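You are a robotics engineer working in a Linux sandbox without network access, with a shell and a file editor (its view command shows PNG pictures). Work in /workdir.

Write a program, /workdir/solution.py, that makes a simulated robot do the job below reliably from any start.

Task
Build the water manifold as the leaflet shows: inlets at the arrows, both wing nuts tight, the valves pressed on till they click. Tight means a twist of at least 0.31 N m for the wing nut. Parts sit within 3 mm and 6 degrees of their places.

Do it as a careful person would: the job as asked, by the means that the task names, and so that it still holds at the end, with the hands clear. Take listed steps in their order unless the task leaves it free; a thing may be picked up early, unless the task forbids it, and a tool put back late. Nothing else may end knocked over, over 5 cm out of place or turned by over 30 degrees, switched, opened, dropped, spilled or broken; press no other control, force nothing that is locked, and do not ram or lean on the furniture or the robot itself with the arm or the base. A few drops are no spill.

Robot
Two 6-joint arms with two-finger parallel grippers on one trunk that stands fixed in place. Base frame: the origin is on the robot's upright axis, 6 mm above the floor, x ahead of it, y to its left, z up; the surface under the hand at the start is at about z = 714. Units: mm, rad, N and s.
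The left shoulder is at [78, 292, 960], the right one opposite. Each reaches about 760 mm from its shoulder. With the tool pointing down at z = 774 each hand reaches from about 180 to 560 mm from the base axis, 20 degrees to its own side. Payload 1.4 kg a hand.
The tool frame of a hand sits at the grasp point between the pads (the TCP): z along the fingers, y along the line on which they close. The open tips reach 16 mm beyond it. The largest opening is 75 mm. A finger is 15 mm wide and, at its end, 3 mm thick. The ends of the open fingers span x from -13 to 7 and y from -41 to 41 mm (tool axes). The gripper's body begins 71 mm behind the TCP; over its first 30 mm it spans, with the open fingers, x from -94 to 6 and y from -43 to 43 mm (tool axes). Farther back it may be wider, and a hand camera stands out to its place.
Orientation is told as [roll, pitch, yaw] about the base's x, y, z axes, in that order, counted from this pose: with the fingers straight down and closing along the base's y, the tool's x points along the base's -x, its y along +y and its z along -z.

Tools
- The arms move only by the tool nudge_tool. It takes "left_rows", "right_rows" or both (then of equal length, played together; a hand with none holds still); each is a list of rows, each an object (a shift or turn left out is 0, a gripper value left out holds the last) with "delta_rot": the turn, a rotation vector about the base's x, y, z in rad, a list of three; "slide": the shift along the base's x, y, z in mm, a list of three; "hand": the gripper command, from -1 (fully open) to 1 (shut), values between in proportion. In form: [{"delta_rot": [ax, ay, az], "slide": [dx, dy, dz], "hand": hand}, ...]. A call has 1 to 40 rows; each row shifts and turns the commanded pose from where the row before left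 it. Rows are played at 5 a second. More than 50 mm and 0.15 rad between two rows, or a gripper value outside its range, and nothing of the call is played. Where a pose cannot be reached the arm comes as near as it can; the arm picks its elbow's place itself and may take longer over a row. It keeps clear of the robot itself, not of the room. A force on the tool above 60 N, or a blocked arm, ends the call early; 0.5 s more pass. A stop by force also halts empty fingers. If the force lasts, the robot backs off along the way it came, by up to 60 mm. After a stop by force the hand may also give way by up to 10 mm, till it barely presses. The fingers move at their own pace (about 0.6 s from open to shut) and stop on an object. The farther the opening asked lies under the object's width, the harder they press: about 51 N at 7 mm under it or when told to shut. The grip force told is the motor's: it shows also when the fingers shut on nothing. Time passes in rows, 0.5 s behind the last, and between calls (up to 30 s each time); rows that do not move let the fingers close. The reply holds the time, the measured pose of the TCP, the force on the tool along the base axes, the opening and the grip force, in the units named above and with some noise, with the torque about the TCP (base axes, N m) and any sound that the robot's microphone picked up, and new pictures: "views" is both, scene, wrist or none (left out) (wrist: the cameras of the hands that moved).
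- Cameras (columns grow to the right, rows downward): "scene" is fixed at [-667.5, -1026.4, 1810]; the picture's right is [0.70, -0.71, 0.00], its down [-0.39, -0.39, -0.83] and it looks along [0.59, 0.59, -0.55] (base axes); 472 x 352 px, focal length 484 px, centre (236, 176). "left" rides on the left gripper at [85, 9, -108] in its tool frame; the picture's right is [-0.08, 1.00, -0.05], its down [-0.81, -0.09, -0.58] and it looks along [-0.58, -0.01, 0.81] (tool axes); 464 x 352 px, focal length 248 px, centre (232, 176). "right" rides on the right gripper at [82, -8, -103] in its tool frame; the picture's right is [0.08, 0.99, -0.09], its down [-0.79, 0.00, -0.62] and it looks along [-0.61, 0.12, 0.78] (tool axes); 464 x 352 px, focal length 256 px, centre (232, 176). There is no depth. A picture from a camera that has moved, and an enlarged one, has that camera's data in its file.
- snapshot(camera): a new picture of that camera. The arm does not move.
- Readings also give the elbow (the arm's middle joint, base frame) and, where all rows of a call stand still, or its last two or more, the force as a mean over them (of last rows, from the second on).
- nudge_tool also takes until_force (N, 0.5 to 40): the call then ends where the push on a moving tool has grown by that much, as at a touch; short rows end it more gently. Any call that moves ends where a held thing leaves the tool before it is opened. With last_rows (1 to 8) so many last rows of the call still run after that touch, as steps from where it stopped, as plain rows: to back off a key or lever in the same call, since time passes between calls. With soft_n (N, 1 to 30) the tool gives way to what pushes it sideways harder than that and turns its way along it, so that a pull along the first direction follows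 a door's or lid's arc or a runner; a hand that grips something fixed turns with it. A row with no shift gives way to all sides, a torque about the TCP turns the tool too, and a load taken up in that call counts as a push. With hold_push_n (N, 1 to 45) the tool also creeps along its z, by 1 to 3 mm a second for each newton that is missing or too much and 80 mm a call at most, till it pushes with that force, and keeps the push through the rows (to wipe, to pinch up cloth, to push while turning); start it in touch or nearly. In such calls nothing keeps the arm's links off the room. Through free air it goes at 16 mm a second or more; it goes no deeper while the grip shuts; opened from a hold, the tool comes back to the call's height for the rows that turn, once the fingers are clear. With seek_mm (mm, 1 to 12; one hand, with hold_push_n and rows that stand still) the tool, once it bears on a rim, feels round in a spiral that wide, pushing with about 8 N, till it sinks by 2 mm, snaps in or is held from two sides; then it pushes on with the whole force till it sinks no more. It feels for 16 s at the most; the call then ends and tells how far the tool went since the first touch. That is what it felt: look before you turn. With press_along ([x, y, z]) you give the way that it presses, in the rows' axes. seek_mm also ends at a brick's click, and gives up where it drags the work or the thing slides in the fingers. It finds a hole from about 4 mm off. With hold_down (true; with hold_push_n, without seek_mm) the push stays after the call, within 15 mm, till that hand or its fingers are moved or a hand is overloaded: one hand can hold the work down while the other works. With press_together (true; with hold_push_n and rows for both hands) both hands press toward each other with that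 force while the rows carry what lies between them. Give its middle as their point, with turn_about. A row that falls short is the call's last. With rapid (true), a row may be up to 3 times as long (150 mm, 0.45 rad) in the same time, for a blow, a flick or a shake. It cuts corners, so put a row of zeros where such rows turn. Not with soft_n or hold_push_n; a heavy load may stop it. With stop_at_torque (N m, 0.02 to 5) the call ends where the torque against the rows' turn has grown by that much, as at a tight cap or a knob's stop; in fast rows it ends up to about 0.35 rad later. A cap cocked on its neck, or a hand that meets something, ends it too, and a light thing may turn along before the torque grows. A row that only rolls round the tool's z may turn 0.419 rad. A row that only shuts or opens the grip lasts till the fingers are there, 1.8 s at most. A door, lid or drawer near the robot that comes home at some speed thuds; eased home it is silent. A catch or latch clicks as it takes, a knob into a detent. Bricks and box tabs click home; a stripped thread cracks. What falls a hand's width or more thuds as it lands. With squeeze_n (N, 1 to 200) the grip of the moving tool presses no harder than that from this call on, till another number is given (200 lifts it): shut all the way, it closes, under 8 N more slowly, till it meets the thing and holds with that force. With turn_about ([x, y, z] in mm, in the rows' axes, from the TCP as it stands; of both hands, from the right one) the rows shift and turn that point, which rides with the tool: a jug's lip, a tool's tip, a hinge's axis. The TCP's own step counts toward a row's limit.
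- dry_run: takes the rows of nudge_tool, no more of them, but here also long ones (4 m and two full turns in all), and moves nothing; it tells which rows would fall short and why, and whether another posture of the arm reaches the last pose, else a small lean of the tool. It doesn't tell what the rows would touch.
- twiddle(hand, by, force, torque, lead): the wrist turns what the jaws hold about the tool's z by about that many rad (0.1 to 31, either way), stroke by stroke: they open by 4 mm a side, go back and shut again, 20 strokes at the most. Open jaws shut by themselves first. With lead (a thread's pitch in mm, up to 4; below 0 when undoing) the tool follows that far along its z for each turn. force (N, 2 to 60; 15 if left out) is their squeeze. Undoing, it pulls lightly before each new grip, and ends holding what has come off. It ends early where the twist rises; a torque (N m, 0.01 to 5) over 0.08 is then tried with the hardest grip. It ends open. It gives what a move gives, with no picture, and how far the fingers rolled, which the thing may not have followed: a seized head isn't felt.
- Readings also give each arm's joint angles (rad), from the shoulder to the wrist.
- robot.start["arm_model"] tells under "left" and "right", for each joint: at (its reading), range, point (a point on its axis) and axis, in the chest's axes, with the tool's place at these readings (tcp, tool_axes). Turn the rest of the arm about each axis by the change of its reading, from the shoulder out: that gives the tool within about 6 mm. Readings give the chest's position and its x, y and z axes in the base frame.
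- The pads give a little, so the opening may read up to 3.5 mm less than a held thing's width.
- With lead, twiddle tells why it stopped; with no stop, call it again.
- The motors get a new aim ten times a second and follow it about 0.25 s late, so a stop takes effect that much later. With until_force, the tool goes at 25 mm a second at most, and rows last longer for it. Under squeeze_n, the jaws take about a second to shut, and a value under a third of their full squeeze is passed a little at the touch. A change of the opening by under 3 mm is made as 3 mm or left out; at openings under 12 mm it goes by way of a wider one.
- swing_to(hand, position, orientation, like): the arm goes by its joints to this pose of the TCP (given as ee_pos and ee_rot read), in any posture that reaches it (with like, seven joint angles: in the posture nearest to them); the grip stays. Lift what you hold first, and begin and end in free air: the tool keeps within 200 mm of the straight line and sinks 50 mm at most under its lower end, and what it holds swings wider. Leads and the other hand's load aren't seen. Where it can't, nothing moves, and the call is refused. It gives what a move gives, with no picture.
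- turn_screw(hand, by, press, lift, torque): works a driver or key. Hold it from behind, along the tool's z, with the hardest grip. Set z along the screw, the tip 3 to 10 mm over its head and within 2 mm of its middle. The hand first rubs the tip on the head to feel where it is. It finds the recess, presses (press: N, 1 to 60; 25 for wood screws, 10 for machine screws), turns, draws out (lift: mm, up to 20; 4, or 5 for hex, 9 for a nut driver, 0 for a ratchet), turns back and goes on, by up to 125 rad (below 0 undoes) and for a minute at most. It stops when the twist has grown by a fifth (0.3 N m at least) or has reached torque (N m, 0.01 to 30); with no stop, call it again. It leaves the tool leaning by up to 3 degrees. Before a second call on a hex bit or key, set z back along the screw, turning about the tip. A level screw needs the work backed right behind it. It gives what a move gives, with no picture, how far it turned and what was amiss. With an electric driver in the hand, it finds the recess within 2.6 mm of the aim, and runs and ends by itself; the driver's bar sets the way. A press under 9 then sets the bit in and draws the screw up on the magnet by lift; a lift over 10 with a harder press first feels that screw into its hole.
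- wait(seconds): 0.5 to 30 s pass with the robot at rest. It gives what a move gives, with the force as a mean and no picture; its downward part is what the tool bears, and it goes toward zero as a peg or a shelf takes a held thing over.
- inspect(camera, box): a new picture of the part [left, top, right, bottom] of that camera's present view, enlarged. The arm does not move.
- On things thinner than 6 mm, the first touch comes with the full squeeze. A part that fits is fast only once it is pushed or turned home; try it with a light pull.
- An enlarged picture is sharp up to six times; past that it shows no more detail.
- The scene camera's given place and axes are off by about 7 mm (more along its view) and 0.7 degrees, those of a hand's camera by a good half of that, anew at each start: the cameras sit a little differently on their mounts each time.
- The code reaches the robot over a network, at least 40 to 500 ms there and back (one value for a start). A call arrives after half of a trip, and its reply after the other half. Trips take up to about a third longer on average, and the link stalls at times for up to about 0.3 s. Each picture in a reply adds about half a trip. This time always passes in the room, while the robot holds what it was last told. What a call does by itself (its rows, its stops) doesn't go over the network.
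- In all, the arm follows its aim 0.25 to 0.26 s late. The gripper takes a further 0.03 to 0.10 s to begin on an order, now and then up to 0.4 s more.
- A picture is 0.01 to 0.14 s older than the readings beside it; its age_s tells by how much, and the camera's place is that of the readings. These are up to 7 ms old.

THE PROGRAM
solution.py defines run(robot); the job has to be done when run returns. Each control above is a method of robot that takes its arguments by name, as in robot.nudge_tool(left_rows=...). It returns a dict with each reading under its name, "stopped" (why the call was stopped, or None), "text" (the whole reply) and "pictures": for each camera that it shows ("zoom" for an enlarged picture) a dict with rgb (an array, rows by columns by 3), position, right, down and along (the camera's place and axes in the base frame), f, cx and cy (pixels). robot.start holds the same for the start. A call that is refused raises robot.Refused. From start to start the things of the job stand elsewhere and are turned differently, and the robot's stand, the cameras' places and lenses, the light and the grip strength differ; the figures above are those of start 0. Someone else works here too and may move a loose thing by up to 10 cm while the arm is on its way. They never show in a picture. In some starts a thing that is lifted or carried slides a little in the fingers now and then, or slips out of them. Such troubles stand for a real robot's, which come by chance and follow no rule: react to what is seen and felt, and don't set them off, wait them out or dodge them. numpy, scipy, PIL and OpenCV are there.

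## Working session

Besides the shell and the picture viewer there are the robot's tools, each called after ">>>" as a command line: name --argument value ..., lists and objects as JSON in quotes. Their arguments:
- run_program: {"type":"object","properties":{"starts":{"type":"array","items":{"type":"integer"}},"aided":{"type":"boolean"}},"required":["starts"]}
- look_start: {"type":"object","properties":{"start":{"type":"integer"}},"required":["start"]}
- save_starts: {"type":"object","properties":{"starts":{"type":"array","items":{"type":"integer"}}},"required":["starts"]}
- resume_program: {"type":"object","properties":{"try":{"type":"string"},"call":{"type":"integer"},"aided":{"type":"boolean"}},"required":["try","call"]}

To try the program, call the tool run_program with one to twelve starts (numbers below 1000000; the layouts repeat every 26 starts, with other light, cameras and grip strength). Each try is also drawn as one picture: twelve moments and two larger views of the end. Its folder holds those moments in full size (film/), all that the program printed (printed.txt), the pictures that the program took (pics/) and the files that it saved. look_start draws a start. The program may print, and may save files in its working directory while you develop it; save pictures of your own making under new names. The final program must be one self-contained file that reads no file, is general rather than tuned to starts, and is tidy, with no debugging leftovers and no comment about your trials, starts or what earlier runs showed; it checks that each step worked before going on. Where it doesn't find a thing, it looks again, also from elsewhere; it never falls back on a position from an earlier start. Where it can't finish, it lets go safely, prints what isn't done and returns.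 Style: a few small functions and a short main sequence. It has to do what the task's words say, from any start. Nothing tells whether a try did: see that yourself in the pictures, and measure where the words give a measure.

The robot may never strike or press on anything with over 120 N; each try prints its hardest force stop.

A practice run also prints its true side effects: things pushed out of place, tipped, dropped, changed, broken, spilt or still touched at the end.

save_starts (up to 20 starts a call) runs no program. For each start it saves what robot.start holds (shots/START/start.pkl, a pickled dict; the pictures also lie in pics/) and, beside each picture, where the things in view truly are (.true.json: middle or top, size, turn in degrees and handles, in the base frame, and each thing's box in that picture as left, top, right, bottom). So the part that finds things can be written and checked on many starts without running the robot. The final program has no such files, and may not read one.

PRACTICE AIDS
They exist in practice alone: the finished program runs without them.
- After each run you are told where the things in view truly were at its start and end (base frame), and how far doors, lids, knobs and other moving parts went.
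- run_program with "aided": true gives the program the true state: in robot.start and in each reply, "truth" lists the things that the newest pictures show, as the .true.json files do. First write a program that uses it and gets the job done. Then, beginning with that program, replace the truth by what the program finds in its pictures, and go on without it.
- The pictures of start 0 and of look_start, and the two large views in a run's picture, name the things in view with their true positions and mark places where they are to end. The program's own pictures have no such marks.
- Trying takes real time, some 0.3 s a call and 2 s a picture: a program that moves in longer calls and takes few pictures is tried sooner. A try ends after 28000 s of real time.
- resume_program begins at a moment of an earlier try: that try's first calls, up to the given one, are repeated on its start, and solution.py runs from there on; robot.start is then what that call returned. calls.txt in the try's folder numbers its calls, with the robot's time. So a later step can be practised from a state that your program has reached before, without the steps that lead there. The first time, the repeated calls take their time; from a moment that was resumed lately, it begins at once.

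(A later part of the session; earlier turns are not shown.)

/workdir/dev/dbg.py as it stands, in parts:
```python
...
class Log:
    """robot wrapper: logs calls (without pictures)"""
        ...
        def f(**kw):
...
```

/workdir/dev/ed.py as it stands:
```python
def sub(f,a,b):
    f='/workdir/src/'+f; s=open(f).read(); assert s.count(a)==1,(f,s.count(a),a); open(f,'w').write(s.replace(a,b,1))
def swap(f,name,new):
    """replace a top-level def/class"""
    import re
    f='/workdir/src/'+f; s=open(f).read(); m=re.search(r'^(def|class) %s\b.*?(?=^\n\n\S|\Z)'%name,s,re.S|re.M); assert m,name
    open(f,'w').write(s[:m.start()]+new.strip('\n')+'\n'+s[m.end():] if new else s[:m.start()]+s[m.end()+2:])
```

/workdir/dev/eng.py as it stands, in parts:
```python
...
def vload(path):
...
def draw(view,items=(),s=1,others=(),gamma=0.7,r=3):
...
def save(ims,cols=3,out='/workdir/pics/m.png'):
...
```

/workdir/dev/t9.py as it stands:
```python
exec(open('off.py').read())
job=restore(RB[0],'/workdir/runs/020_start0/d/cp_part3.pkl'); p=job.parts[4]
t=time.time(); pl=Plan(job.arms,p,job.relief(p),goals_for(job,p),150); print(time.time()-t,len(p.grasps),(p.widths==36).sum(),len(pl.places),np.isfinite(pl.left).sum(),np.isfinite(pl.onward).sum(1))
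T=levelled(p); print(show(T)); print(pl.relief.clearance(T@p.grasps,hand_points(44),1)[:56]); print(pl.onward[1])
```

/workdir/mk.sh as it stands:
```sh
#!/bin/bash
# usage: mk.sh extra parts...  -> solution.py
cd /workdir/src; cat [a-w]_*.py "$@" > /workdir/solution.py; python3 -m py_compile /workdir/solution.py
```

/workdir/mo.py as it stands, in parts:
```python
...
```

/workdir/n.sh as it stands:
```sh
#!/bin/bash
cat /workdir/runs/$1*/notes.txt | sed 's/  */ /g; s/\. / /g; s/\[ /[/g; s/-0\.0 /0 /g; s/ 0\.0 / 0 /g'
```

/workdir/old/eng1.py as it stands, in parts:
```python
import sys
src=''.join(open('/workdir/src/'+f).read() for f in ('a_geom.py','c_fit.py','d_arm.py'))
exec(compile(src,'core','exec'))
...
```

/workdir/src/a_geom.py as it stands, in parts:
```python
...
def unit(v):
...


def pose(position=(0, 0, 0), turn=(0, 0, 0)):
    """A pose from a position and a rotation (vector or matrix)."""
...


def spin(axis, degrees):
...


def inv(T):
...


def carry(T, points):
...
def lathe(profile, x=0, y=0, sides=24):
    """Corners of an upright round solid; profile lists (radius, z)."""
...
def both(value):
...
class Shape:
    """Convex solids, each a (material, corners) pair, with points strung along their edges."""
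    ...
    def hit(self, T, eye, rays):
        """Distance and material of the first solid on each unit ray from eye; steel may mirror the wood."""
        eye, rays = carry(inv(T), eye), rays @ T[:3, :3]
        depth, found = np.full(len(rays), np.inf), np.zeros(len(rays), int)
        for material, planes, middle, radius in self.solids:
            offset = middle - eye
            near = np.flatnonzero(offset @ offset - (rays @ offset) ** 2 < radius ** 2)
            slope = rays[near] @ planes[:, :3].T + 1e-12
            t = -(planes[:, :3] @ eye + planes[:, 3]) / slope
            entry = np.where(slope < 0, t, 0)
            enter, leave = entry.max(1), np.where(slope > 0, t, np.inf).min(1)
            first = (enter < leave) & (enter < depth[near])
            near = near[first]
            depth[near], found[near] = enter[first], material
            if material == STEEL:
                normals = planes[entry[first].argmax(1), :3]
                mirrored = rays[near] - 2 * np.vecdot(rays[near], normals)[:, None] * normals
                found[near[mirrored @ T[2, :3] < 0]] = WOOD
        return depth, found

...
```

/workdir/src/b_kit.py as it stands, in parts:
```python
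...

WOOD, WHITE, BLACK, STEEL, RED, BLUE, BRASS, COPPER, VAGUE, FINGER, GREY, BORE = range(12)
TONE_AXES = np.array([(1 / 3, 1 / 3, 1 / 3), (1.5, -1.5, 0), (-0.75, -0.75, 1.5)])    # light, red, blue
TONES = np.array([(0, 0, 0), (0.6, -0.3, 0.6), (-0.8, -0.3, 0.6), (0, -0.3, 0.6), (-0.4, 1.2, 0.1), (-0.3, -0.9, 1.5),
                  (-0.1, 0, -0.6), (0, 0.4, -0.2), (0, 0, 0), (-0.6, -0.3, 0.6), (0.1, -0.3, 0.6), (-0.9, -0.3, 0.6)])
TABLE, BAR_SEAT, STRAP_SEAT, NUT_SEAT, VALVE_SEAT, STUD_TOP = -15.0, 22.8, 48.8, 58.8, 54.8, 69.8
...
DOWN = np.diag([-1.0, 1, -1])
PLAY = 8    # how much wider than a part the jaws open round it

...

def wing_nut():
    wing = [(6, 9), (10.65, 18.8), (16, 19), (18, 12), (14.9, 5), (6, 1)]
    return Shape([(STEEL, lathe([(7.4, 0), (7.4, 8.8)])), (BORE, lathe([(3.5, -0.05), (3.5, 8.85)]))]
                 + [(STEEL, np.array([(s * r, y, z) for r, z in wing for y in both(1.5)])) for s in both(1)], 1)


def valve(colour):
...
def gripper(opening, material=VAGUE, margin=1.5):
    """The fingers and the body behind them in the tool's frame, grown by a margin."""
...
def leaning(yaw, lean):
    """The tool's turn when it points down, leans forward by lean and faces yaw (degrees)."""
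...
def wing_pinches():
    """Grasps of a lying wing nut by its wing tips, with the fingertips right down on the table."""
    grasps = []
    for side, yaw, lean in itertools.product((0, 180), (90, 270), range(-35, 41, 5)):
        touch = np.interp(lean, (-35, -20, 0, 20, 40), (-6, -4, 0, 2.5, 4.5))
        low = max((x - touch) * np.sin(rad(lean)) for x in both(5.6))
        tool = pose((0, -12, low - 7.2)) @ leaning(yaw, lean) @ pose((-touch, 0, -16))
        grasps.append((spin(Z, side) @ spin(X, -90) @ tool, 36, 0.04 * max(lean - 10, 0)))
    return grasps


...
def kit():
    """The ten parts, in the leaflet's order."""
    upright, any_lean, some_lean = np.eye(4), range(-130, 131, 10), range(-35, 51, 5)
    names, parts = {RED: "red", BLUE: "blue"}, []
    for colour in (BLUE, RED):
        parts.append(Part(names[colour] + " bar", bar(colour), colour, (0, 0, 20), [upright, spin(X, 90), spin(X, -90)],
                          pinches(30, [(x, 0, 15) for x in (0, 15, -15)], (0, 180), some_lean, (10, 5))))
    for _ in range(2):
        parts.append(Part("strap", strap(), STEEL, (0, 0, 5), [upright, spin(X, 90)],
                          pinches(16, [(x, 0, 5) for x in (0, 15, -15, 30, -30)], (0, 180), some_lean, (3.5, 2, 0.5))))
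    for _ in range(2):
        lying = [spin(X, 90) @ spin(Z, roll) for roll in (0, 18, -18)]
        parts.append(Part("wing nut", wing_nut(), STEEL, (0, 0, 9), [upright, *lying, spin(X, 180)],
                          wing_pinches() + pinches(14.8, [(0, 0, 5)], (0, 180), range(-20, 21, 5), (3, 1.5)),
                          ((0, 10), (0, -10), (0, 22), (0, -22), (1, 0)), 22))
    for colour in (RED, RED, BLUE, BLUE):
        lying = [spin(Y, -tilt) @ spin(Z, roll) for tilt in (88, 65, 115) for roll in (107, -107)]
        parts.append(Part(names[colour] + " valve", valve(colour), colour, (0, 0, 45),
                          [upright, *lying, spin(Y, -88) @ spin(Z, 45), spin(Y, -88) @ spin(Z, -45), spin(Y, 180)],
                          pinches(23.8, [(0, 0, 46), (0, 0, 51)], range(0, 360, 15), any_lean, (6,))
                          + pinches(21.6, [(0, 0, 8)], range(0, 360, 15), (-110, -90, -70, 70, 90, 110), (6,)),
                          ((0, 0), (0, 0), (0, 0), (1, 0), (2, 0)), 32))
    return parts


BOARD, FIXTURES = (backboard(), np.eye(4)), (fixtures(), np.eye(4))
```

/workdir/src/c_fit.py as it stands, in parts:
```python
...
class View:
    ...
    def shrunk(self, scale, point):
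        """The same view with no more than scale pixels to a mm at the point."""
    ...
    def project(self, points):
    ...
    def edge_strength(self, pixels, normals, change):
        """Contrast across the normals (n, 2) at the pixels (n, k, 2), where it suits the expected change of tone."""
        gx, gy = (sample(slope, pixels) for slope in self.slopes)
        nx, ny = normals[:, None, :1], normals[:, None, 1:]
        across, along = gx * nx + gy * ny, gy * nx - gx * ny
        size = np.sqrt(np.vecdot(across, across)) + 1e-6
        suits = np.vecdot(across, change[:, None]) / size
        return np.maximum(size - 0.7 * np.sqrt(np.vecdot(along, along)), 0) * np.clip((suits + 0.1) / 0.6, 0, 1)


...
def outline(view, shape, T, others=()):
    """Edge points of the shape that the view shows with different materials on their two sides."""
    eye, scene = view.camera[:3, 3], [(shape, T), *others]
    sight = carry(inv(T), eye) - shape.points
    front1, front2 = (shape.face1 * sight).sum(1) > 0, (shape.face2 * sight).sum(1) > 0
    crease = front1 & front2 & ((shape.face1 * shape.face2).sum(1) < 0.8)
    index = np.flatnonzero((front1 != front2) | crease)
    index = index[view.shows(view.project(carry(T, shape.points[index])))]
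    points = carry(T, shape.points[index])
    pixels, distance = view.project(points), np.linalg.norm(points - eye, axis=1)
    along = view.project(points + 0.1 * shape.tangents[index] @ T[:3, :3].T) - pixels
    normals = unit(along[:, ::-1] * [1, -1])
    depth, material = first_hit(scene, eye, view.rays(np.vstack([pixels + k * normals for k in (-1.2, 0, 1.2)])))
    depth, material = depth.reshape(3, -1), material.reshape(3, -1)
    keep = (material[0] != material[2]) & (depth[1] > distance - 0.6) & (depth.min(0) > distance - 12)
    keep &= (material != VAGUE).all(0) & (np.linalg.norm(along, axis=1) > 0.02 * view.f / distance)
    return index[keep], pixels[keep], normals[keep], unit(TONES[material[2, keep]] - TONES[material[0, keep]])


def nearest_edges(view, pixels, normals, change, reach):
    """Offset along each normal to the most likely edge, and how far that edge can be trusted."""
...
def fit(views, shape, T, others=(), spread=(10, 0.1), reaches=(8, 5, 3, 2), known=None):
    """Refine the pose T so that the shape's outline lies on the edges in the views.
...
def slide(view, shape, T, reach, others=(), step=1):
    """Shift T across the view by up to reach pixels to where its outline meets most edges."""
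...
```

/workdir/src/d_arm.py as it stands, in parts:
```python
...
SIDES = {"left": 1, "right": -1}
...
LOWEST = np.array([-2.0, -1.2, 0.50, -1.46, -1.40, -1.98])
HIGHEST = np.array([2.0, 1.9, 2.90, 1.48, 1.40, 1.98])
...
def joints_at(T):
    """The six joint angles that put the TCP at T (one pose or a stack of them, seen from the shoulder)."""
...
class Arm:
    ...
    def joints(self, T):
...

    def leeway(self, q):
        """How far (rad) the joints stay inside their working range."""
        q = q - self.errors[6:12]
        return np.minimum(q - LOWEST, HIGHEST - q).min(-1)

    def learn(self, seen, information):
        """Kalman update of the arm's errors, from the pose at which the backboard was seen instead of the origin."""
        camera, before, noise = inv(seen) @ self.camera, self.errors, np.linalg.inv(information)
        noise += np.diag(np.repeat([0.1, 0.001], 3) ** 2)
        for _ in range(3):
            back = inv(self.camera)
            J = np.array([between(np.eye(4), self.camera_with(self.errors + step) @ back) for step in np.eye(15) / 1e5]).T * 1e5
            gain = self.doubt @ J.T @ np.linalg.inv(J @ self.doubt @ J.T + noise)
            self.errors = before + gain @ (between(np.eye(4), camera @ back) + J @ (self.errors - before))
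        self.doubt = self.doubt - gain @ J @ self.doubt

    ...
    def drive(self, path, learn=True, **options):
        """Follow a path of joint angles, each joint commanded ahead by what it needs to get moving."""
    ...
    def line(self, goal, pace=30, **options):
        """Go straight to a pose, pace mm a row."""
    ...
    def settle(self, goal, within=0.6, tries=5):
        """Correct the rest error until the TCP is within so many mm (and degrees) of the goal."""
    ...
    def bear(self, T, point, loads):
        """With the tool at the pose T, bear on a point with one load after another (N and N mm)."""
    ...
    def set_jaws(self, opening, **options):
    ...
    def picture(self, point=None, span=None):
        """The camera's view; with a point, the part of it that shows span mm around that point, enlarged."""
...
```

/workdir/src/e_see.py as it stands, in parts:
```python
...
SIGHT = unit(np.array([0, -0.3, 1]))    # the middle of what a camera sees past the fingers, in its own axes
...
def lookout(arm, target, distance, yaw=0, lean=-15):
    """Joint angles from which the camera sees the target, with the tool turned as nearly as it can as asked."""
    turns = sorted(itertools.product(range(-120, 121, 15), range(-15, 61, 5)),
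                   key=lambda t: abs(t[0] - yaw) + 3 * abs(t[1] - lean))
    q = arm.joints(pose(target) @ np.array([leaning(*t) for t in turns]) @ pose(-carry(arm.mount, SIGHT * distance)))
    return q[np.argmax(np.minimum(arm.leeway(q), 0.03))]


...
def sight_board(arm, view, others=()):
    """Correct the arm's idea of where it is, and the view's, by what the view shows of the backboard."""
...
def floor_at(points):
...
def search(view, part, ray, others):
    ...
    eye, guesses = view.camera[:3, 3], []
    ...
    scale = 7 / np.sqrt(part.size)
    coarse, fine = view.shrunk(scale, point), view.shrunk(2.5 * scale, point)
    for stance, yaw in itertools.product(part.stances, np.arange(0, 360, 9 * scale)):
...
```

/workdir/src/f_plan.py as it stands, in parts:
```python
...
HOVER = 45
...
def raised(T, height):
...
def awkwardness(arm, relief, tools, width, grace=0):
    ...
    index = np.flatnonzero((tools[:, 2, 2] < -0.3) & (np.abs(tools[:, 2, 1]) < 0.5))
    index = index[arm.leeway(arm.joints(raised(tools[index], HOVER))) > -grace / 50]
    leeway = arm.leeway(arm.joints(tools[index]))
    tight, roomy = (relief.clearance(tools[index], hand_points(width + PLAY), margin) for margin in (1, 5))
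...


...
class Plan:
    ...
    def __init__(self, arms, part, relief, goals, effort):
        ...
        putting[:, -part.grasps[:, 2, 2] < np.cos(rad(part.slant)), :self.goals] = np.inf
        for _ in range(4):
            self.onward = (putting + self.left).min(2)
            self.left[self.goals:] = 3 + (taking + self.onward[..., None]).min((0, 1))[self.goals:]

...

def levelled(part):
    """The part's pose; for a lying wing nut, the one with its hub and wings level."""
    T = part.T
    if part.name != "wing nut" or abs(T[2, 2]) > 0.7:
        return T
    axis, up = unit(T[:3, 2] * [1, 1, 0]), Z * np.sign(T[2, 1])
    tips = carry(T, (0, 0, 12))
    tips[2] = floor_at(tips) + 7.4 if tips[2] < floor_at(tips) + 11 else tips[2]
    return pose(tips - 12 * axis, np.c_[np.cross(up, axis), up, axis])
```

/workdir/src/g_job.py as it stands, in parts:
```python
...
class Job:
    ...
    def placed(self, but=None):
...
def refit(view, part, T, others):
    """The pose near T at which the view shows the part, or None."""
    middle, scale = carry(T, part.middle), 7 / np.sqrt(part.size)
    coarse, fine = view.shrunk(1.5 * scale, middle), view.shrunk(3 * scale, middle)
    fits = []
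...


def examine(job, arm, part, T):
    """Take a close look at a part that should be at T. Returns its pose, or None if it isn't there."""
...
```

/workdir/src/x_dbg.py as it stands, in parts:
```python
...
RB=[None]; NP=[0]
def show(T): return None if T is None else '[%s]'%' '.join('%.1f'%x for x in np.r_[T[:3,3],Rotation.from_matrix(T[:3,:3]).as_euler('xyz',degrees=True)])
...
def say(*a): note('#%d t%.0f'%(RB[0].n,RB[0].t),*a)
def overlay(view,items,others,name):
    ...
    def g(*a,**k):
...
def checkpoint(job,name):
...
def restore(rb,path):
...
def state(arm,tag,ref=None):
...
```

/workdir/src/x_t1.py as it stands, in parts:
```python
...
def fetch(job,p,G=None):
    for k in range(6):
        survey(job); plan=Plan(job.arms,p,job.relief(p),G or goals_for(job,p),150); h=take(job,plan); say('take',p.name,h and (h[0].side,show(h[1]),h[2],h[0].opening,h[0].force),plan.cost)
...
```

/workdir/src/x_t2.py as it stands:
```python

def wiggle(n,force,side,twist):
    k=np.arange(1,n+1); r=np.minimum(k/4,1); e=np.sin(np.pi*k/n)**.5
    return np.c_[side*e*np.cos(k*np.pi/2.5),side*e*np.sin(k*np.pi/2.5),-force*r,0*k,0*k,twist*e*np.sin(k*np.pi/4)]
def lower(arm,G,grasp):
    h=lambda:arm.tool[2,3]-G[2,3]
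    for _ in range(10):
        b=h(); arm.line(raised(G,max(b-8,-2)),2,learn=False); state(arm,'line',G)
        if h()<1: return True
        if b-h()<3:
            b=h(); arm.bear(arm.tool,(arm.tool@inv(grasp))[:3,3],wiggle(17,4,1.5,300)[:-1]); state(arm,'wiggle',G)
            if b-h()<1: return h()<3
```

```bash
cd /workdir/dev && python3 - <<'EOF'
from ed import *
sub('d_arm.py','''    def leeway(self, q):
        """How far (rad) the joints stay inside their working range."""
        q = q - self.errors[6:12]
        return np.minimum(q - LOWEST, HIGHEST - q).min(-1)
''','''    def leeway(self, tools):
        """How far (rad) the joints stay from their ends, and the hand from the robot's body, at each tool pose."""
        tools = inv(self.base) @ tools
        q, camera, body = joints_at(tools) - self.errors[6:12], tools @ (103, 0, -126, 1), tools @ (-44, 0, -85, 1)
        room = [np.hypot(np.maximum(p[:, 0] - 69, 0), p[:, 2] + 140) - r for p, r in ((camera, 60), (body, 115))]
        room += [np.hypot(camera[:, 0], camera[:, 1]) - 100, 200 * (1.15 + SIDES[self.side] * q[:, 0])]
        return np.c_[q - LOWEST, HIGHEST - q, np.transpose(room) / 200].min(1)
''')
sub('e_see.py','''    q = arm.joints(pose(target) @ np.array([leaning(*t) for t in turns]) @ pose(-carry(arm.mount, SIGHT * distance)))
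    return q[np.argmax(np.minimum(arm.leeway(q), 0.03))]''','''    tools = pose(target) @ np.array([leaning(*t) for t in turns]) @ pose(-carry(arm.mount, SIGHT * distance))
    return arm.joints(tools[np.argmax(np.minimum(arm.leeway(tools), 0.05))])''')
sub('f_plan.py','arm.leeway(arm.joints(raised(tools[index], HOVER)))','arm.leeway(raised(tools[index], HOVER))')
sub('f_plan.py','arm.leeway(arm.joints(tools[index]))','arm.leeway(tools[index])')
sub('b_kit.py','for side, yaw, lean in itertools.product((0, 180), (90, 270), range(-35, 41, 5)):','for side, yaw, lean, pitch in itertools.product((0, 180), (90, 270), range(-35, 41, 5), WING_HEIGHT):')
sub('b_kit.py','pose((0, -12, low - 7.2))','pose((0, 0, low + 0.2 - WING_HEIGHT[pitch]))')
sub('b_kit.py','(spin(Z, side) @ spin(X, -90) @ tool, 36, 0.04 * max(lean - 10, 0))','(pose(12 * Z) @ spin(Z, side) @ spin(X, -pitch) @ tool, 36, max(lean - 10, 0) / 25 + (pitch > 90))')
sub('b_kit.py','PLAY = 8 ','WING_HEIGHT = {90: 7.4, 119: 4.7}    # how high the wing tips are when a nut lies tipped over by so many degrees\nPLAY = 8 ')
sub('b_kit.py','*lying, spin(X, 180)]','*lying, spin(X, 119)]')
sub('b_kit.py','((0, 10), (0, -10), (0, 22), (0, -22), (1, 0))','((0, 15), (0, -15), (0, 30), (0, -30), (1, 0))')
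swap('f_plan.py','levelled','''
def levelled(part):
    """The part's pose; for a lying wing nut, the nearest one in which it lies with its wings level."""
    T = part.T
    if part.name != "wing nut" or T[2, 2] > 0.7:
        return T
    pitch, tips = 90 if T[2, 2] > -0.25 else 119, carry(T, 12 * Z)
    tips[2] = floor_at(tips) + WING_HEIGHT[pitch] if tips[2] < floor_at(tips) + 12 else tips[2]
    return pose(tips, Z * np.arctan2(T[0, 2], -T[1, 2])) @ spin(X, pitch) @ spin(Z, 180 * (T[2, 1] < 0)) @ pose(-12 * Z)
''')
sub('f_plan.py',"self.left[self.goals:] = 3 + (taking + self.onward[..., None]).min((0, 1))[self.goals:]","self.left[self.goals:] = (risk + (taking + self.onward[..., None]).min((0, 1)))[self.goals:]")
sub('f_plan.py',"        for _ in range(4):\n            self.onward","        risk = 3 + 10 * (1 - np.vecdot(rests[:, :, 2], self.places[:, :, 2]))\n        for _ in range(4):\n            self.onward")
sub('x_t1.py',"range(6)","range(3)")
EOF
cd ..; ./mk.sh x_dbg.py x_t1.py x_t2.py x_t3.py; cd dev; python3 t9.py | head -3
```

```text
0.4333150386810303 164 128 198 195 [ 97 104]
[-93.5 -279.8 7.4 90.0 0.0 -39.1]
[  0.2  -47.12   0.2  -32.24   0.2  -32.1    0.2  -21.79   0.2  -11.54   0.2   -1.27   0.2    1.24   0.2    0.75   0.2    1.31   0.2    1.89   0.2    2.5    0.2    3.12   0.2    3.83   0.2    4.35
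```

>>> resume_program --try "020_start0" --call 208

```text
start 0: the program ran to its end; ended at 410 s after 59 calls; force stops 0; side effects: none; picture: runs/027_start0/film.png
truly, at the start (base frame, mm): red manifold bar middle [402.0, 173.0, 752.0], turned -178.0 degrees; blue manifold bar middle [415.0, -237.0, 752.0], turned -178.0 degrees; clamp strap middle [426.0, 224.0, 742.0], turned 89.0 degrees; clamp strap middle [455.0, -297.0, 742.0], turned 93.0 degrees; wing nut middle [288.0, 261.0, 736.0], turned -115.0 degrees; wing nut middle [318.0, -321.0, 736.0], turned -37.0 degrees; red valve middle [340.0, 351.0, 724.0], turned -89.0 degrees; red valve middle [457.0, 287.0, 739.0], turned 144.0 degrees; blue valve middle [472.0, -338.0, 756.0], turned -80.0 degrees; blue valve middle [583.0, -347.0, 724.0], turned -16.0 degrees; manifold backboard middle [409.0, -32.0, 763.0], turned -88.0 degrees; manifold job board middle [409.0, -32.0, 726.0], turned -88.0 degrees; work light middle [158.0, -712.0, 882.0], turned -42.0 degrees
truly, at the end (base frame, mm): red manifold bar middle [451.0, -22.0, 775.0], turned -88.0 degrees; blue manifold bar middle [367.0, -24.0, 775.0], turned -88.0 degrees; clamp strap middle [405.0, 64.0, 783.0], turned 92.0 degrees; clamp strap middle [414.0, -126.0, 783.0], turned 92.0 degrees; wing nut middle [413.0, -126.0, 803.0], turned 3.0 degrees; red valve middle [340.0, 351.0, 724.0], turned -89.0 degrees; red valve middle [458.0, 287.0, 739.0], turned 144.0 degrees; blue valve middle [473.0, -338.0, 756.0], turned -80.0 degrees; blue valve middle [583.0, -347.0, 724.0], turned -16.0 degrees; manifold backboard middle [410.0, -31.0, 763.0], turned -88.0 degrees; manifold job board middle [409.0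, -31.0, 726.0], turned -88.0 degrees; manifold leaflet middle [674.0, -54.0, 846.0], turned -89.0 degrees
truly, parts that move: work light battery release button slides from 0 (shut) to 3 (open) mm: -0 at the start, -0 to -0 on the way, -0 at the end
```

```bash
cd /workdir && ./n.sh 027 | sed 's/ M \[.*//' | grep -v sight | head -50; python3 mo.py 027 132-330
```

```text
#208 t0 nut [-93.5 -279.8 8.0 94.5 -1.4 -39.2]
#212 t341 refit wing nut [-92.2 -284.2 5.1 88.7 2.2 -38.6] d [1.3 -4.4 -2.9 -2.3 6.5 0.6] 0.71
#222 t355 take wing nut ('right', '[-2.6 11.6 15.1 179.9 58.0 91.8]', np.float64(36.0), 34.6, array([-0.7, 0.3, -2.6])) 4.40434662187398
#224 t355 refit wing nut [-90.0 -283.7 47.7 87.3 5.4 -36.8] d [-1.7 1.1 -0.6 0.9 4.8 1.8] 0.84
#224 t355 dest [-102.2 -295.0 1.8 15.0 0 26.3] False
#227 t360 refit wing nut [-103.0 -293.6 42.4 16.8 0.8 25.1] d [-0.2 0.3 0.3 1.2 1.0 -1.6] 0.68
#229 t364 down [-1.6 -0.9 1.6 -0.4 -0.1 -0.1] [-5 3.2 13.4]
#234 t368 refit wing nut [-104.4 -294.5 1.2 -1.7 -1.3 24.2] d [-0.6 1.6 -2.3 -14.1 -8.2 -2.1] 0.74
#237 t377 refit wing nut [-105.4 -293.2 0.4 0.7 -0.8 19.3] d [-0.9 1.3 0.1 2.0 1.3 -4.9] 0.85
#245 t387 take wing nut ('right', '[4.3 -2.0 19.7 -179.7 0.5 -179.9]', np.float64(14.8), 14.0, array([-0.2, 0.6, -1.3])) 0.1728094567165106
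#247 t387 refit wing nut [-107.0 -294.8 46.2 2.4 -0.6 18.6] d [0.1 -1.8 1.1 1.5 0.5 -0.6] 0.64
#247 t387 dest [0.0 -95.2 69.8 0 0.0 0.0] True
#250 t390 refit wing nut None d None 0.43
#253 t393 refit wing nut None d None 0.37
#258 t398 over [0.6 0.2 -1.3 0 -0.1 0.0] [4.8 2.8 0.4]
#258 t398 CHECKPOINT over4
#259 t400 line [0.3 0 -4.1 0 -0.1 0.0] F [-0.7 -0.7 2.2]
#260 t404 wiggle [-0.1 0.6 -4.5 0.2 0 0.0] F [3.5 -1.3 6.7]
#261 t404 refit wing nut None d None 0.42
#267 t410 refit wing nut None d None 0.46
#267 t410 placed None
#267 t410 CHECKPOINT part4
```

View /workdir/pics/m.png

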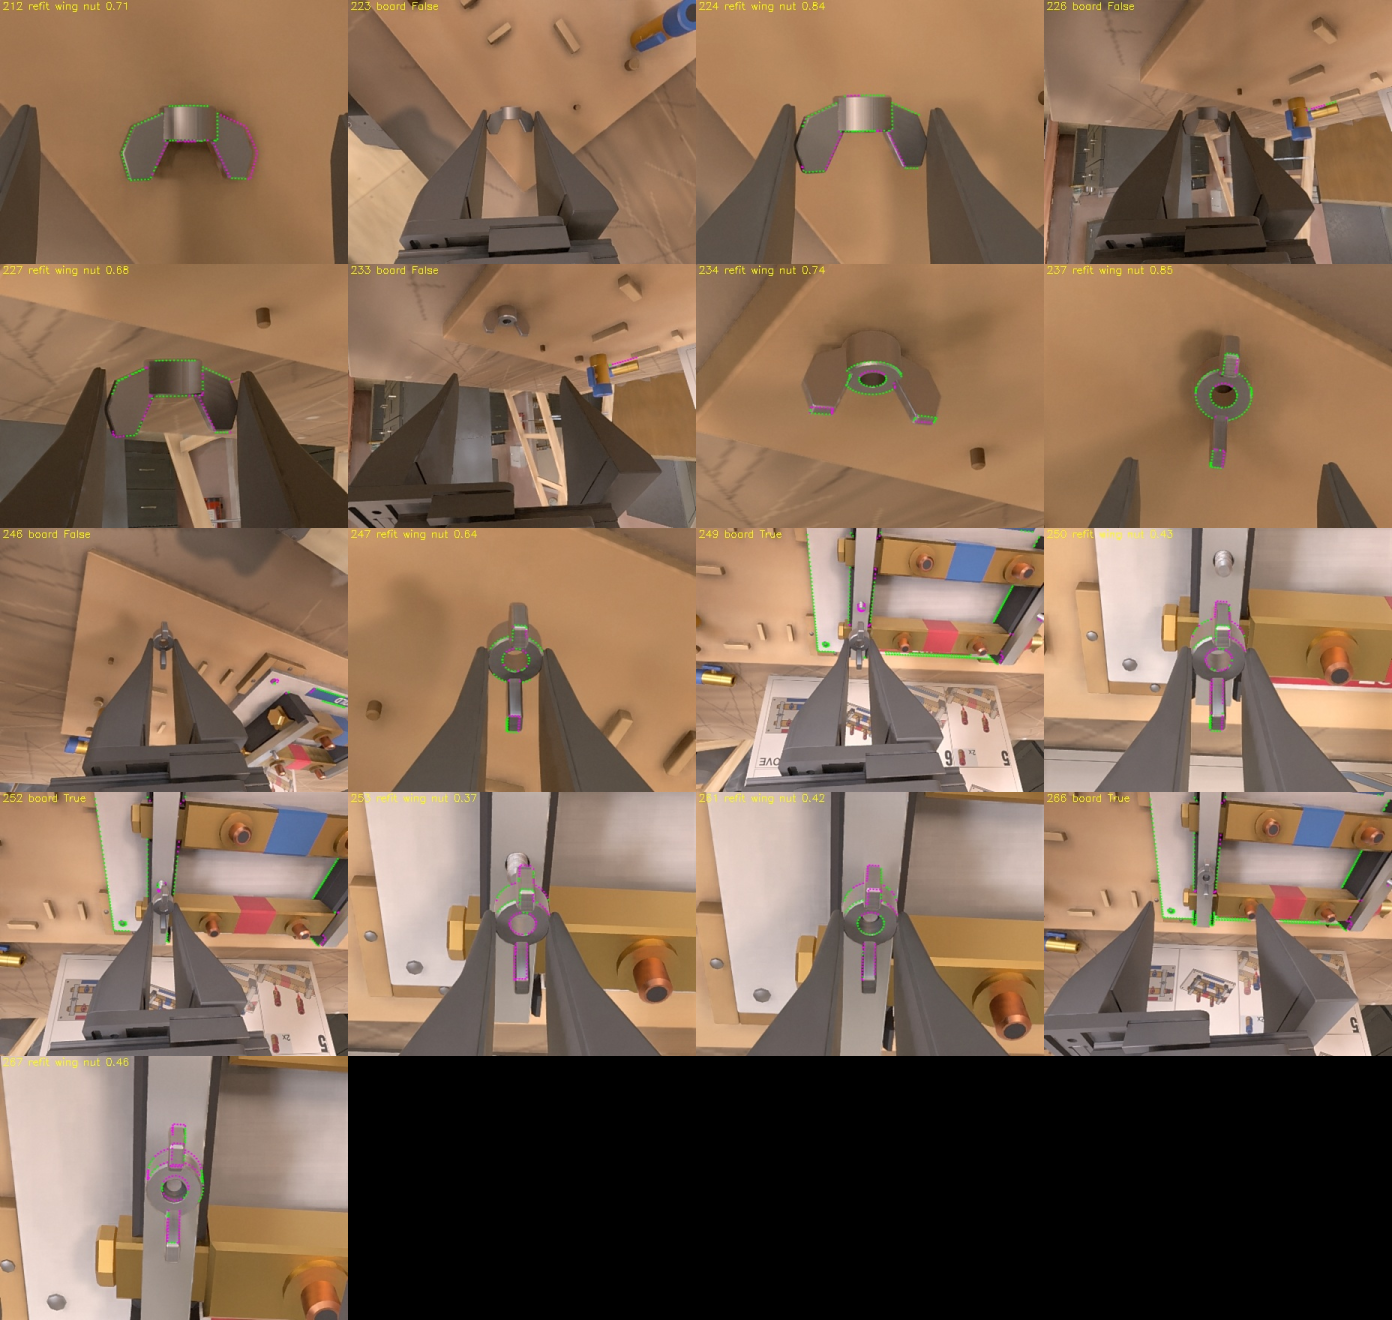

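```bash
cd /workdir/dev && cat > t11.py <<'EOF'
from eng import *
ims=[]
for r,n in (('027',224),('027',234),('027',237),('027',247),('027',250),('027',253),('027',267),('021',215)):
    v=vload('/workdir/runs/%s_start0/d/v%04d.pkl'%(r,n)); c=v.project(carry(v.d['T'],(0,0,10))).astype(int)
    im=v.rgb[max(c[1]-105,0):c[1]+105,c[0]-105:c[0]+105]; ims.append(cv2.resize(((im/255.)**.8*255).astype(np.uint8),(350,350),interpolation=cv2.INTER_CUBIC))
save(ims,4)
EOF
python3 t11.py
```

```text
(no output)
```

View /workdir/pics/m.png

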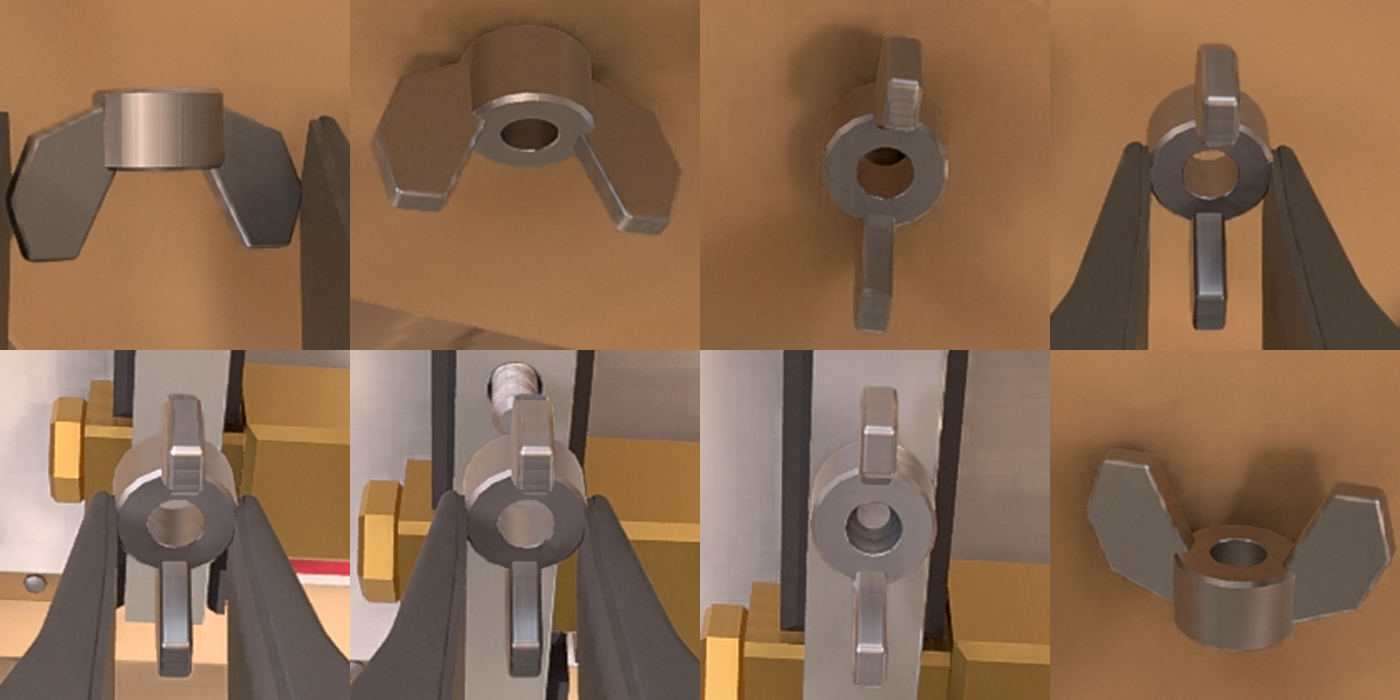

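```bash
cd /workdir/dev && python3 - <<'EOF'
from ed import *
sub('b_kit.py','GREY, BORE = range(12)','GREY, BORE, MIRROR = range(13)')
sub('b_kit.py','(0.1, -0.3, 0.6), (-0.9, -0.3, 0.6)])','(0.1, -0.3, 0.6), (-0.9, -0.3, 0.6),\n                  (np.nan,) * 3])')
sub('a_geom.py','< 0]] = WOOD','< 0]] = MIRROR')
sub('a_geom.py','steel may mirror the wood','steel may mirror what lies under it')
sub('c_fit.py','suits = np.vecdot(across, change[:, None]) / size','suits = np.nan_to_num(np.vecdot(across, change[:, None]) / size, nan=1)')
sub('c_fit.py','''    keep = (material[0] != material[2]) & (depth[1] > distance - 0.6) & (depth.min(0) > distance - 12)
''','''    material[(material == STEEL) & (depth > distance + 4)] = MIRROR
    keep = (material[0] != material[2]) & (depth[1] > distance - 0.6) & (depth.min(0) > distance - 12)
''')
sub('b_kit.py','(BORE, lathe([(3.5, -0.05)','(MIRROR, lathe([(3.5, -0.05)')
EOF
cat > t11.py <<'EOF'
from eng import *
K={p.name:p for p in kit()}
def others(v): return [(gripper(v.d['opening']),v.d['tool']),BOARD]+[(K[n].shape,T) for n,T in v.d['placed']]
def nut(p):
    r,h,b,bo,t,e=p[:6]; w=np.reshape(p[6:],(5,2)); w=np.vstack([w,[6,1]]); c=np.array([12,10]); 
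    W=[(*q,y) for q in w for y in both(t-e)]+[(*(q-e*unit(q-c)),y) for q in w for y in both(t)]
    return Shape([(STEEL,lathe([(r-b,0),(r,b),(r,h-b),(r-b,h)])),(MIRROR,lathe([(bo,-.05),(bo,h+.05)]))]+[(STEEL,np.array([(s*a,y,z) for a,z,y in W])) for s in both(1)],1)
if __name__=='__main__':
    V=[]
    for r,ns in (('027',(212,224,227,234,237,247,250,253,261,267)),('021',(212,215,218)),('023',(212,224,227,244,268))):
        for n in ns:
            v=vload('/workdir/runs/%s_start0/d/v%04d.pkl'%(r,n)); o=others(v); P=K['wing nut']; T=refit(v,P,v.d['T'],o); ok=T is not None; T=v.d['T'] if T is None else T
            T,s,_=fit([v],P.shape,T,o,(5,.2),(6,4,3,2,2)); V.append([v,o,T]); print(n,ok,'%.2f'%s,end='; ')
    p=np.array([7.5,9,.5,3.5,1.6,.4,6,9,10.65,18.8,16,19,18,12,14.9,5])
    def cost(p,up=False):
        S=nut(p); c=[]
        for x in V:
            v,o,T=x; T=fit([v],S,T,o,(5,.2),(2,))[0]; i,px,nm,ch=outline(v,S,T,o); off,tr=nearest_edges(v,px,nm,ch,3); c.append(np.sum(tr*off**2/(1+off**2))/tr.sum())
            if up: x[2]=T
        return np.mean(c)
    for step in (.3,.15,.15):
        best=cost(p,True); best=cost(p,True)
        for k in range(len(p)):
            if k==12: continue
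            for s in both(step):
                q=p.copy(); q[k]+=s
                if q.min()>0.05 and (c:=cost(q))<best-2e-4: best,p=c,q; break
        print(best,p)
    for v,o,T in V: print(v.name[-3:],'%.1f'%carry(T,nut(p).points)[:,2].min(),'%.2f'%fit([v],nut(p),T,o,(5,.2),(2,))[1],end='; ')
EOF
time python3 t11.py
```

```text
212 True 0.71; 224 True 0.88; 227 True 0.72; 234 True 0.66; 237 True 0.61; 247 True 0.79; 250 True 0.74; 253 True 0.73; 261 True 0.73; 267 True 0.66; 212 True 0.73; 215 True 0.78; 218 True 0.69; 212 True 0.71; 224 True 0.89; 227 True 0.72; 244 True 0.67; 268 True 0.68; 0.2898981895001909 [ 7.5   9.    0.5   3.5   1.9   0.4   5.7   9.   10.65 18.8  15.7  19.   18.   12.   14.9   5.  ]
0.2760529085224107 [ 7.5   8.85  0.5   3.5   1.9   0.25  5.7   9.   10.65 18.8  15.55 18.85 18.   12.   14.9   4.85]
0.2627024481535715 [ 7.5   9.    0.5   3.5   1.9   0.25  5.7   9.   10.65 18.8  15.7  18.85 18.   12.   14.9   4.85]
212 -1.8 0.72; 224 39.5 0.71; 227 41.1 0.75; 234 2.2 0.76; 237 0.9 0.70; 247 47.1 0.87; 250 117.4 0.85; 253 79.0 0.79; 261 65.1 0.76; 267 68.2 0.67; 212 -4.8 0.77; 215 0.2 0.85; 218 -5.0 0.74; 212 -3.1 0.67; 224 41.0 0.77; 227 73.8 0.76; 244 -13.1 0.79; 268 -12.5 0.80; 
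real	0m28.179s
user	0m27.880s
sys	0m0.152s
```

```bash
cd /workdir/dev && python3 - <<'EOF'
from ed import *
swap('b_kit.py','wing_nut','''
def wing_nut():
    wing = [(5.7, 9), (10.7, 18.7), (15.7, 18.8), (17.9, 12), (14.8, 4.9), (6, 1)]
    return Shape([(STEEL, lathe([(7.35, 0.1), (7.35, 8.85)])), (MIRROR, lathe([(3.5, 0), (3.5, 9)]))]
                 + [(STEEL, np.array([(s * r, y, z) for r, z in wing for y in both(1.85)])) for s in both(1)], 1)
''')
EOF
cat > t12.py <<'EOF'
from t11 import *
ims=[];P=K['wing nut']
for r,ns in (('027',(212,224,234,237,247,253,267)),('021',(212,))):
    for n in ns:
        v=vload('/workdir/runs/%s_start0/d/v%04d.pkl'%(r,n)); o=others(v); T=refit(v,P,v.d['T'],o); T=v.d['T'] if T is None else T
        print(n,'%.1f'%carry(T,P.shape.points)[:,2].min(),'%.2f'%fit([v.shrunk(21/np.sqrt(P.size),T[:3,3])],P.shape,T,o,(5,.2),(2,))[1],end='; ')
        c=v.project(carry(T,(0,0,10))).astype(int)*2; ims.append(draw(v,[(P.shape,T)],2,o)[max(c[1]-175,0):c[1]+175,c[0]-175:c[0]+175])
save(ims,4)
EOF
python3 t12.py
```

```text
212 -0.1 0.63; 224 40.6 0.93; 234 0.6 0.71; 237 -0.5 0.76; 247 45.4 0.86; 253 78.7 0.81; 267 66.4 0.70; 212 -2.0 0.72; 
```

View /workdir/pics/m.png

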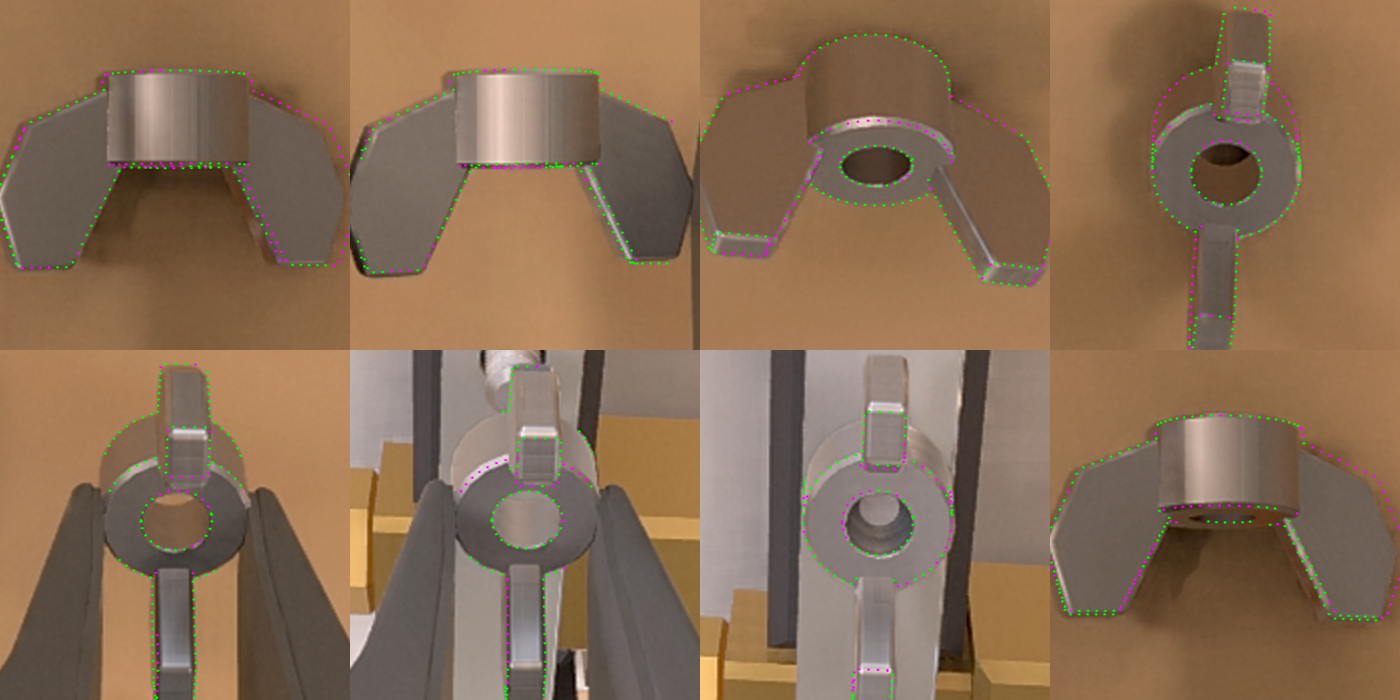

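```bash
cd /workdir/dev && python3 - <<'EOF'
from ed import *
sub('g_job.py','view.shrunk(3 * scale, middle)','view.shrunk(min(3 * scale, 2), middle)')
sub('e_see.py','view.shrunk(2.5 * scale, point)','view.shrunk(min(2.5 * scale, 2), point)')
EOF
cd ..; cat > src/x_t3.py <<'EOF'
def run(robot):
    RB[0]=rb=Log(robot); job=restore(rb,'/workdir/runs/027_start0/d/cp_part4.pkl'); p=job.parts[4]; arm=job.arms[1]
    p.T=pose((0,-95.2,65)); ahead=np.degrees(np.arctan2(*(p.T[:3,3]-arm.base[:3,3])[1::-1])); say('ahead',ahead)
    at=lambda yaw,z=0: pose((0,-95.2,82+z))@leaning(yaw,0)
    def turn(a,b,z,step=7.5,**o): return arm.drive(arm.joints(np.array([at(y,z) for y in np.linspace(a,b,int(abs(b-a)/step)+2)[1:]])),learn=False,**o)
    arm.line(at(0,10),8); arm.set_jaws(22); arm.line(at(0),4); yaw=0
    for k in range(18):
        ok=turn(yaw,ahead-105,0,stop_at_torque=0.25); state(arm,'end',at(ahead-105))
        if not ok: break
        arm.set_jaws(56); turn(ahead-105,ahead+105,3); yaw=ahead+105
        if k%2==0: p.T=pose(p.T[:3,3]-Z*.5)@spin(Z,yaw+10); T=examine(job,arm,p,p.T); p.T=p.T if T is None else T
        arm.set_jaws(22)
    checkpoint(job,'tight')
EOF
./mk.sh x_dbg.py x_t1.py x_t2.py x_t3.py
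```

```text
(no output)
```

>>> resume_program --try "027_start0" --call 267

```text
start 0: the program ran to its end; ended at 624 s after 63 calls; force stops 0; side effects: mf nut2 is still touched; picture: runs/028_start0/film.png
truly, at the start (base frame, mm): red manifold bar middle [402.0, 173.0, 752.0], turned -178.0 degrees; blue manifold bar middle [415.0, -237.0, 752.0], turned -178.0 degrees; clamp strap middle [426.0, 224.0, 742.0], turned 89.0 degrees; clamp strap middle [455.0, -297.0, 742.0], turned 93.0 degrees; wing nut middle [288.0, 261.0, 736.0], turned -115.0 degrees; wing nut middle [318.0, -321.0, 736.0], turned -37.0 degrees; red valve middle [340.0, 351.0, 724.0], turned -89.0 degrees; red valve middle [457.0, 287.0, 739.0], turned 144.0 degrees; blue valve middle [472.0, -338.0, 756.0], turned -80.0 degrees; blue valve middle [583.0, -347.0, 724.0], turned -16.0 degrees; manifold backboard middle [409.0, -32.0, 763.0], turned -88.0 degrees; manifold job board middle [409.0, -32.0, 726.0], turned -88.0 degrees; work light middle [158.0, -712.0, 882.0], turned -42.0 degrees
truly, at the end (base frame, mm): red manifold bar middle [452.0, -22.0, 775.0], turned -88.0 degrees; blue manifold bar middle [368.0, -24.0, 775.0], turned -88.0 degrees; clamp strap middle [406.0, 64.0, 783.0], turned 92.0 degrees; clamp strap middle [414.0, -126.0, 783.0], turned 92.0 degrees; wing nut middle [413.0, -126.0, 797.0], turned 10.0 degrees; red valve middle [340.0, 351.0, 724.0], turned -89.0 degrees; red valve middle [458.0, 287.0, 739.0], turned 144.0 degrees; blue valve middle [473.0, -338.0, 756.0], turned -80.0 degrees; blue valve middle [583.0, -347.0, 724.0], turned -16.0 degrees; manifold backboard middle [410.0, -31.0, 763.0], turned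 -88.0 degrees; manifold job board middle [409.0, -31.0, 726.0], turned -88.0 degrees; manifold leaflet middle [674.0, -54.0, 846.0], turned -89.0 degrees
truly, parts that move: work light battery release button slides from 0 (shut) to 3 (open) mm: -0 at the start, -0 to -0 on the way, -0 at the end
```

```bash
cd /workdir && ./n.sh 028 | sed 's/ lag .* o / o /; s/ d \[.*\]//' | head -50
```

```text
#267 t0 ahead 24.471272228545168
#271 t419 end [-0.2 4.3 -1.3 0.2 -0.5 1.4] F [3.7 0.8 -1.8] M [0.01 -0.09 0.08] o 22.0
#274 t427 refit wing nut [1.5 -96.0 63.5 -2.6 -1.3 138.5] 0.63
#276 t435 end [0.4 4.5 2.0 0.5 -0.6 1.0] F [3.6 1.7 -0.3] M [0.05 -0.04 0.08] o 22.0
#280 t451 end [0.4 4.5 1.0 0.6 -0.7 1.2] F [4.2 0.9 -0.4] M [0.05 -0.03 0.09] o 22.4
#283 t460 refit wing nut [2.1 -96.4 63.3 -0.7 -1.6 140.7] 0.62
#285 t468 end [1.4 2.3 1.4 0.9 -0.5 0.8] F [3.7 -0.2 -1.2] M [0.04 -0.04 0.11] o 21.7
#289 t484 end [1.4 2.6 0.7 1.0 -0.9 0.7] F [5.1 0.8 -0.9] M [0.01 -0.03 0.09] o 22.0
#292 t492 refit wing nut [2.8 -98.1 63.1 -1.0 0.7 140.4] 0.65
#294 t500 end [1.5 2.6 0.3 0.4 -0.7 0.6] F [4.2 0.6 -0.3] M [0.02 -0.05 0.09] o 22.0
#298 t516 end [1.3 3.0 0.4 0.8 -0.2 0.8] F [3.9 0.4 -0.9] M [0.05 -0.03 0.11] o 22.4
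#301 t524 refit wing nut [3.6 -98.8 63.3 -1.1 1.1 141.0] 0.68
#303 t532 end [1.7 2.7 0.4 0.8 -0.3 0.9] F [3.5 0 -1.4] M [0.02 -0.05 0.09] o 22.0
#307 t548 end [1.1 3.3 -0.1 0.8 0.1 0.7] F [3.8 0.1 -0.2] M [0.02 -0.07 0.12] o 22.4
#310 t557 refit wing nut [3.9 -98.5 63.2 -0.7 0.4 141.8] 0.63
#312 t565 end [1.2 3.8 0.8 0.7 0 0.5] F [4.2 0.1 -0.5] M [0.02 -0.04 0.1 ] o 22.0
#316 t581 end [-0.6 5.8 2.7 1.1 0.3 1.2] F [2.3 0.6 0.5] M [-0.06 -0.05 0.07] o 22.0
#319 t589 refit wing nut [3.5 -98.5 61.8 0.4 2.7 141.0] 0.64
#321 t597 end [0.0 4.9 -1.1 0.9 0.6 0.7] F [2.9 -0.2 0.2] M [0 -0.04 0.1 ] o 22.4
#325 t613 end [-7.1 7.8 1.6 1.3 1.7 1.3] F [1.3 0 1.2] M [-0.02 -0.1 0.04] o 21.3
#328 t622 refit wing nut None d None 0.23
#330 t624 TEXT stopped in row 5 (right hand): the torque grew by the amount asked; the commanded pose is now the measured one
#330 t624 end [5.8 -5.8 3.1 0.2 -1.3 -161.7] F [0.2 1.5 2.1] M [0.2 -0.67 -0.11] o 32.9
#330 t624 CHECKPOINT tight
```

```bash
cd /workdir; cat > src/x_t3.py <<'EOF'
def nut_on(job,arm,p,y):
    sight_board(arm,arm.picture(),job.placed(p))
    v=arm.picture((0,y,70),70).shrunk(2,(0,y,70)); o=[(gripper(arm.opening),arm.tool),BOARD,*job.placed(p)]
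    G=sorted([slide(v,p.shape,pose((0,y,61))@spin(Z,a),8,o) for a in range(0,180,6)],key=lambda g:-g[1])[:4]
    T,s=max([fit([v],p.shape,T,o,(2,.05),(3,2,2))[:2] for T,_ in G],key=lambda f:f[1]); say('nut',show(T),'%.2f'%s); overlay(v,[(p.shape,T)],o,'nut'); return T
def run(robot):
    RB[0]=rb=Log(robot); job=restore(rb,'/workdir/runs/028_start0/d/cp_tight.pkl'); p=job.parts[4]; arm=job.arms[1]
    at=lambda yaw,z=0: pose((0,-95.2,78+z))@leaning(yaw,0)
    arm.set_jaws(60); arm.line(raised(arm.tool,20),8)
    for top in (700,2500):
        arm.line(at(25,25)); T=nut_on(job,arm,p,-95.2); yaw=(np.degrees(np.arctan2(T[1,0],T[0,0]))+45)%180-45
        arm.line(at(yaw,20)); arm.set_jaws(30); arm.line(at(yaw),4); arm.settle(at(yaw),1,2); arm.set_jaws(0,squeeze_n=200); T0=arm.tool; state(arm,'grip',at(yaw))
        for m in range(200,top+1,100 if top<1000 else 300):
            arm.bear(T0,(0,-95.2,65),np.array([[0,0,0,0,0,-m]]*2)); state(arm,'m%d'%m,at(yaw))
        arm.drive([arm.q],learn=False); arm.set_jaws(60); arm.line(raised(arm.tool,20),8)
    arm.line(at(25,25)); T=nut_on(job,arm,p,-95.2)
EOF
./mk.sh x_dbg.py x_t1.py x_t2.py x_t3.py
```

```text
(no output)
```

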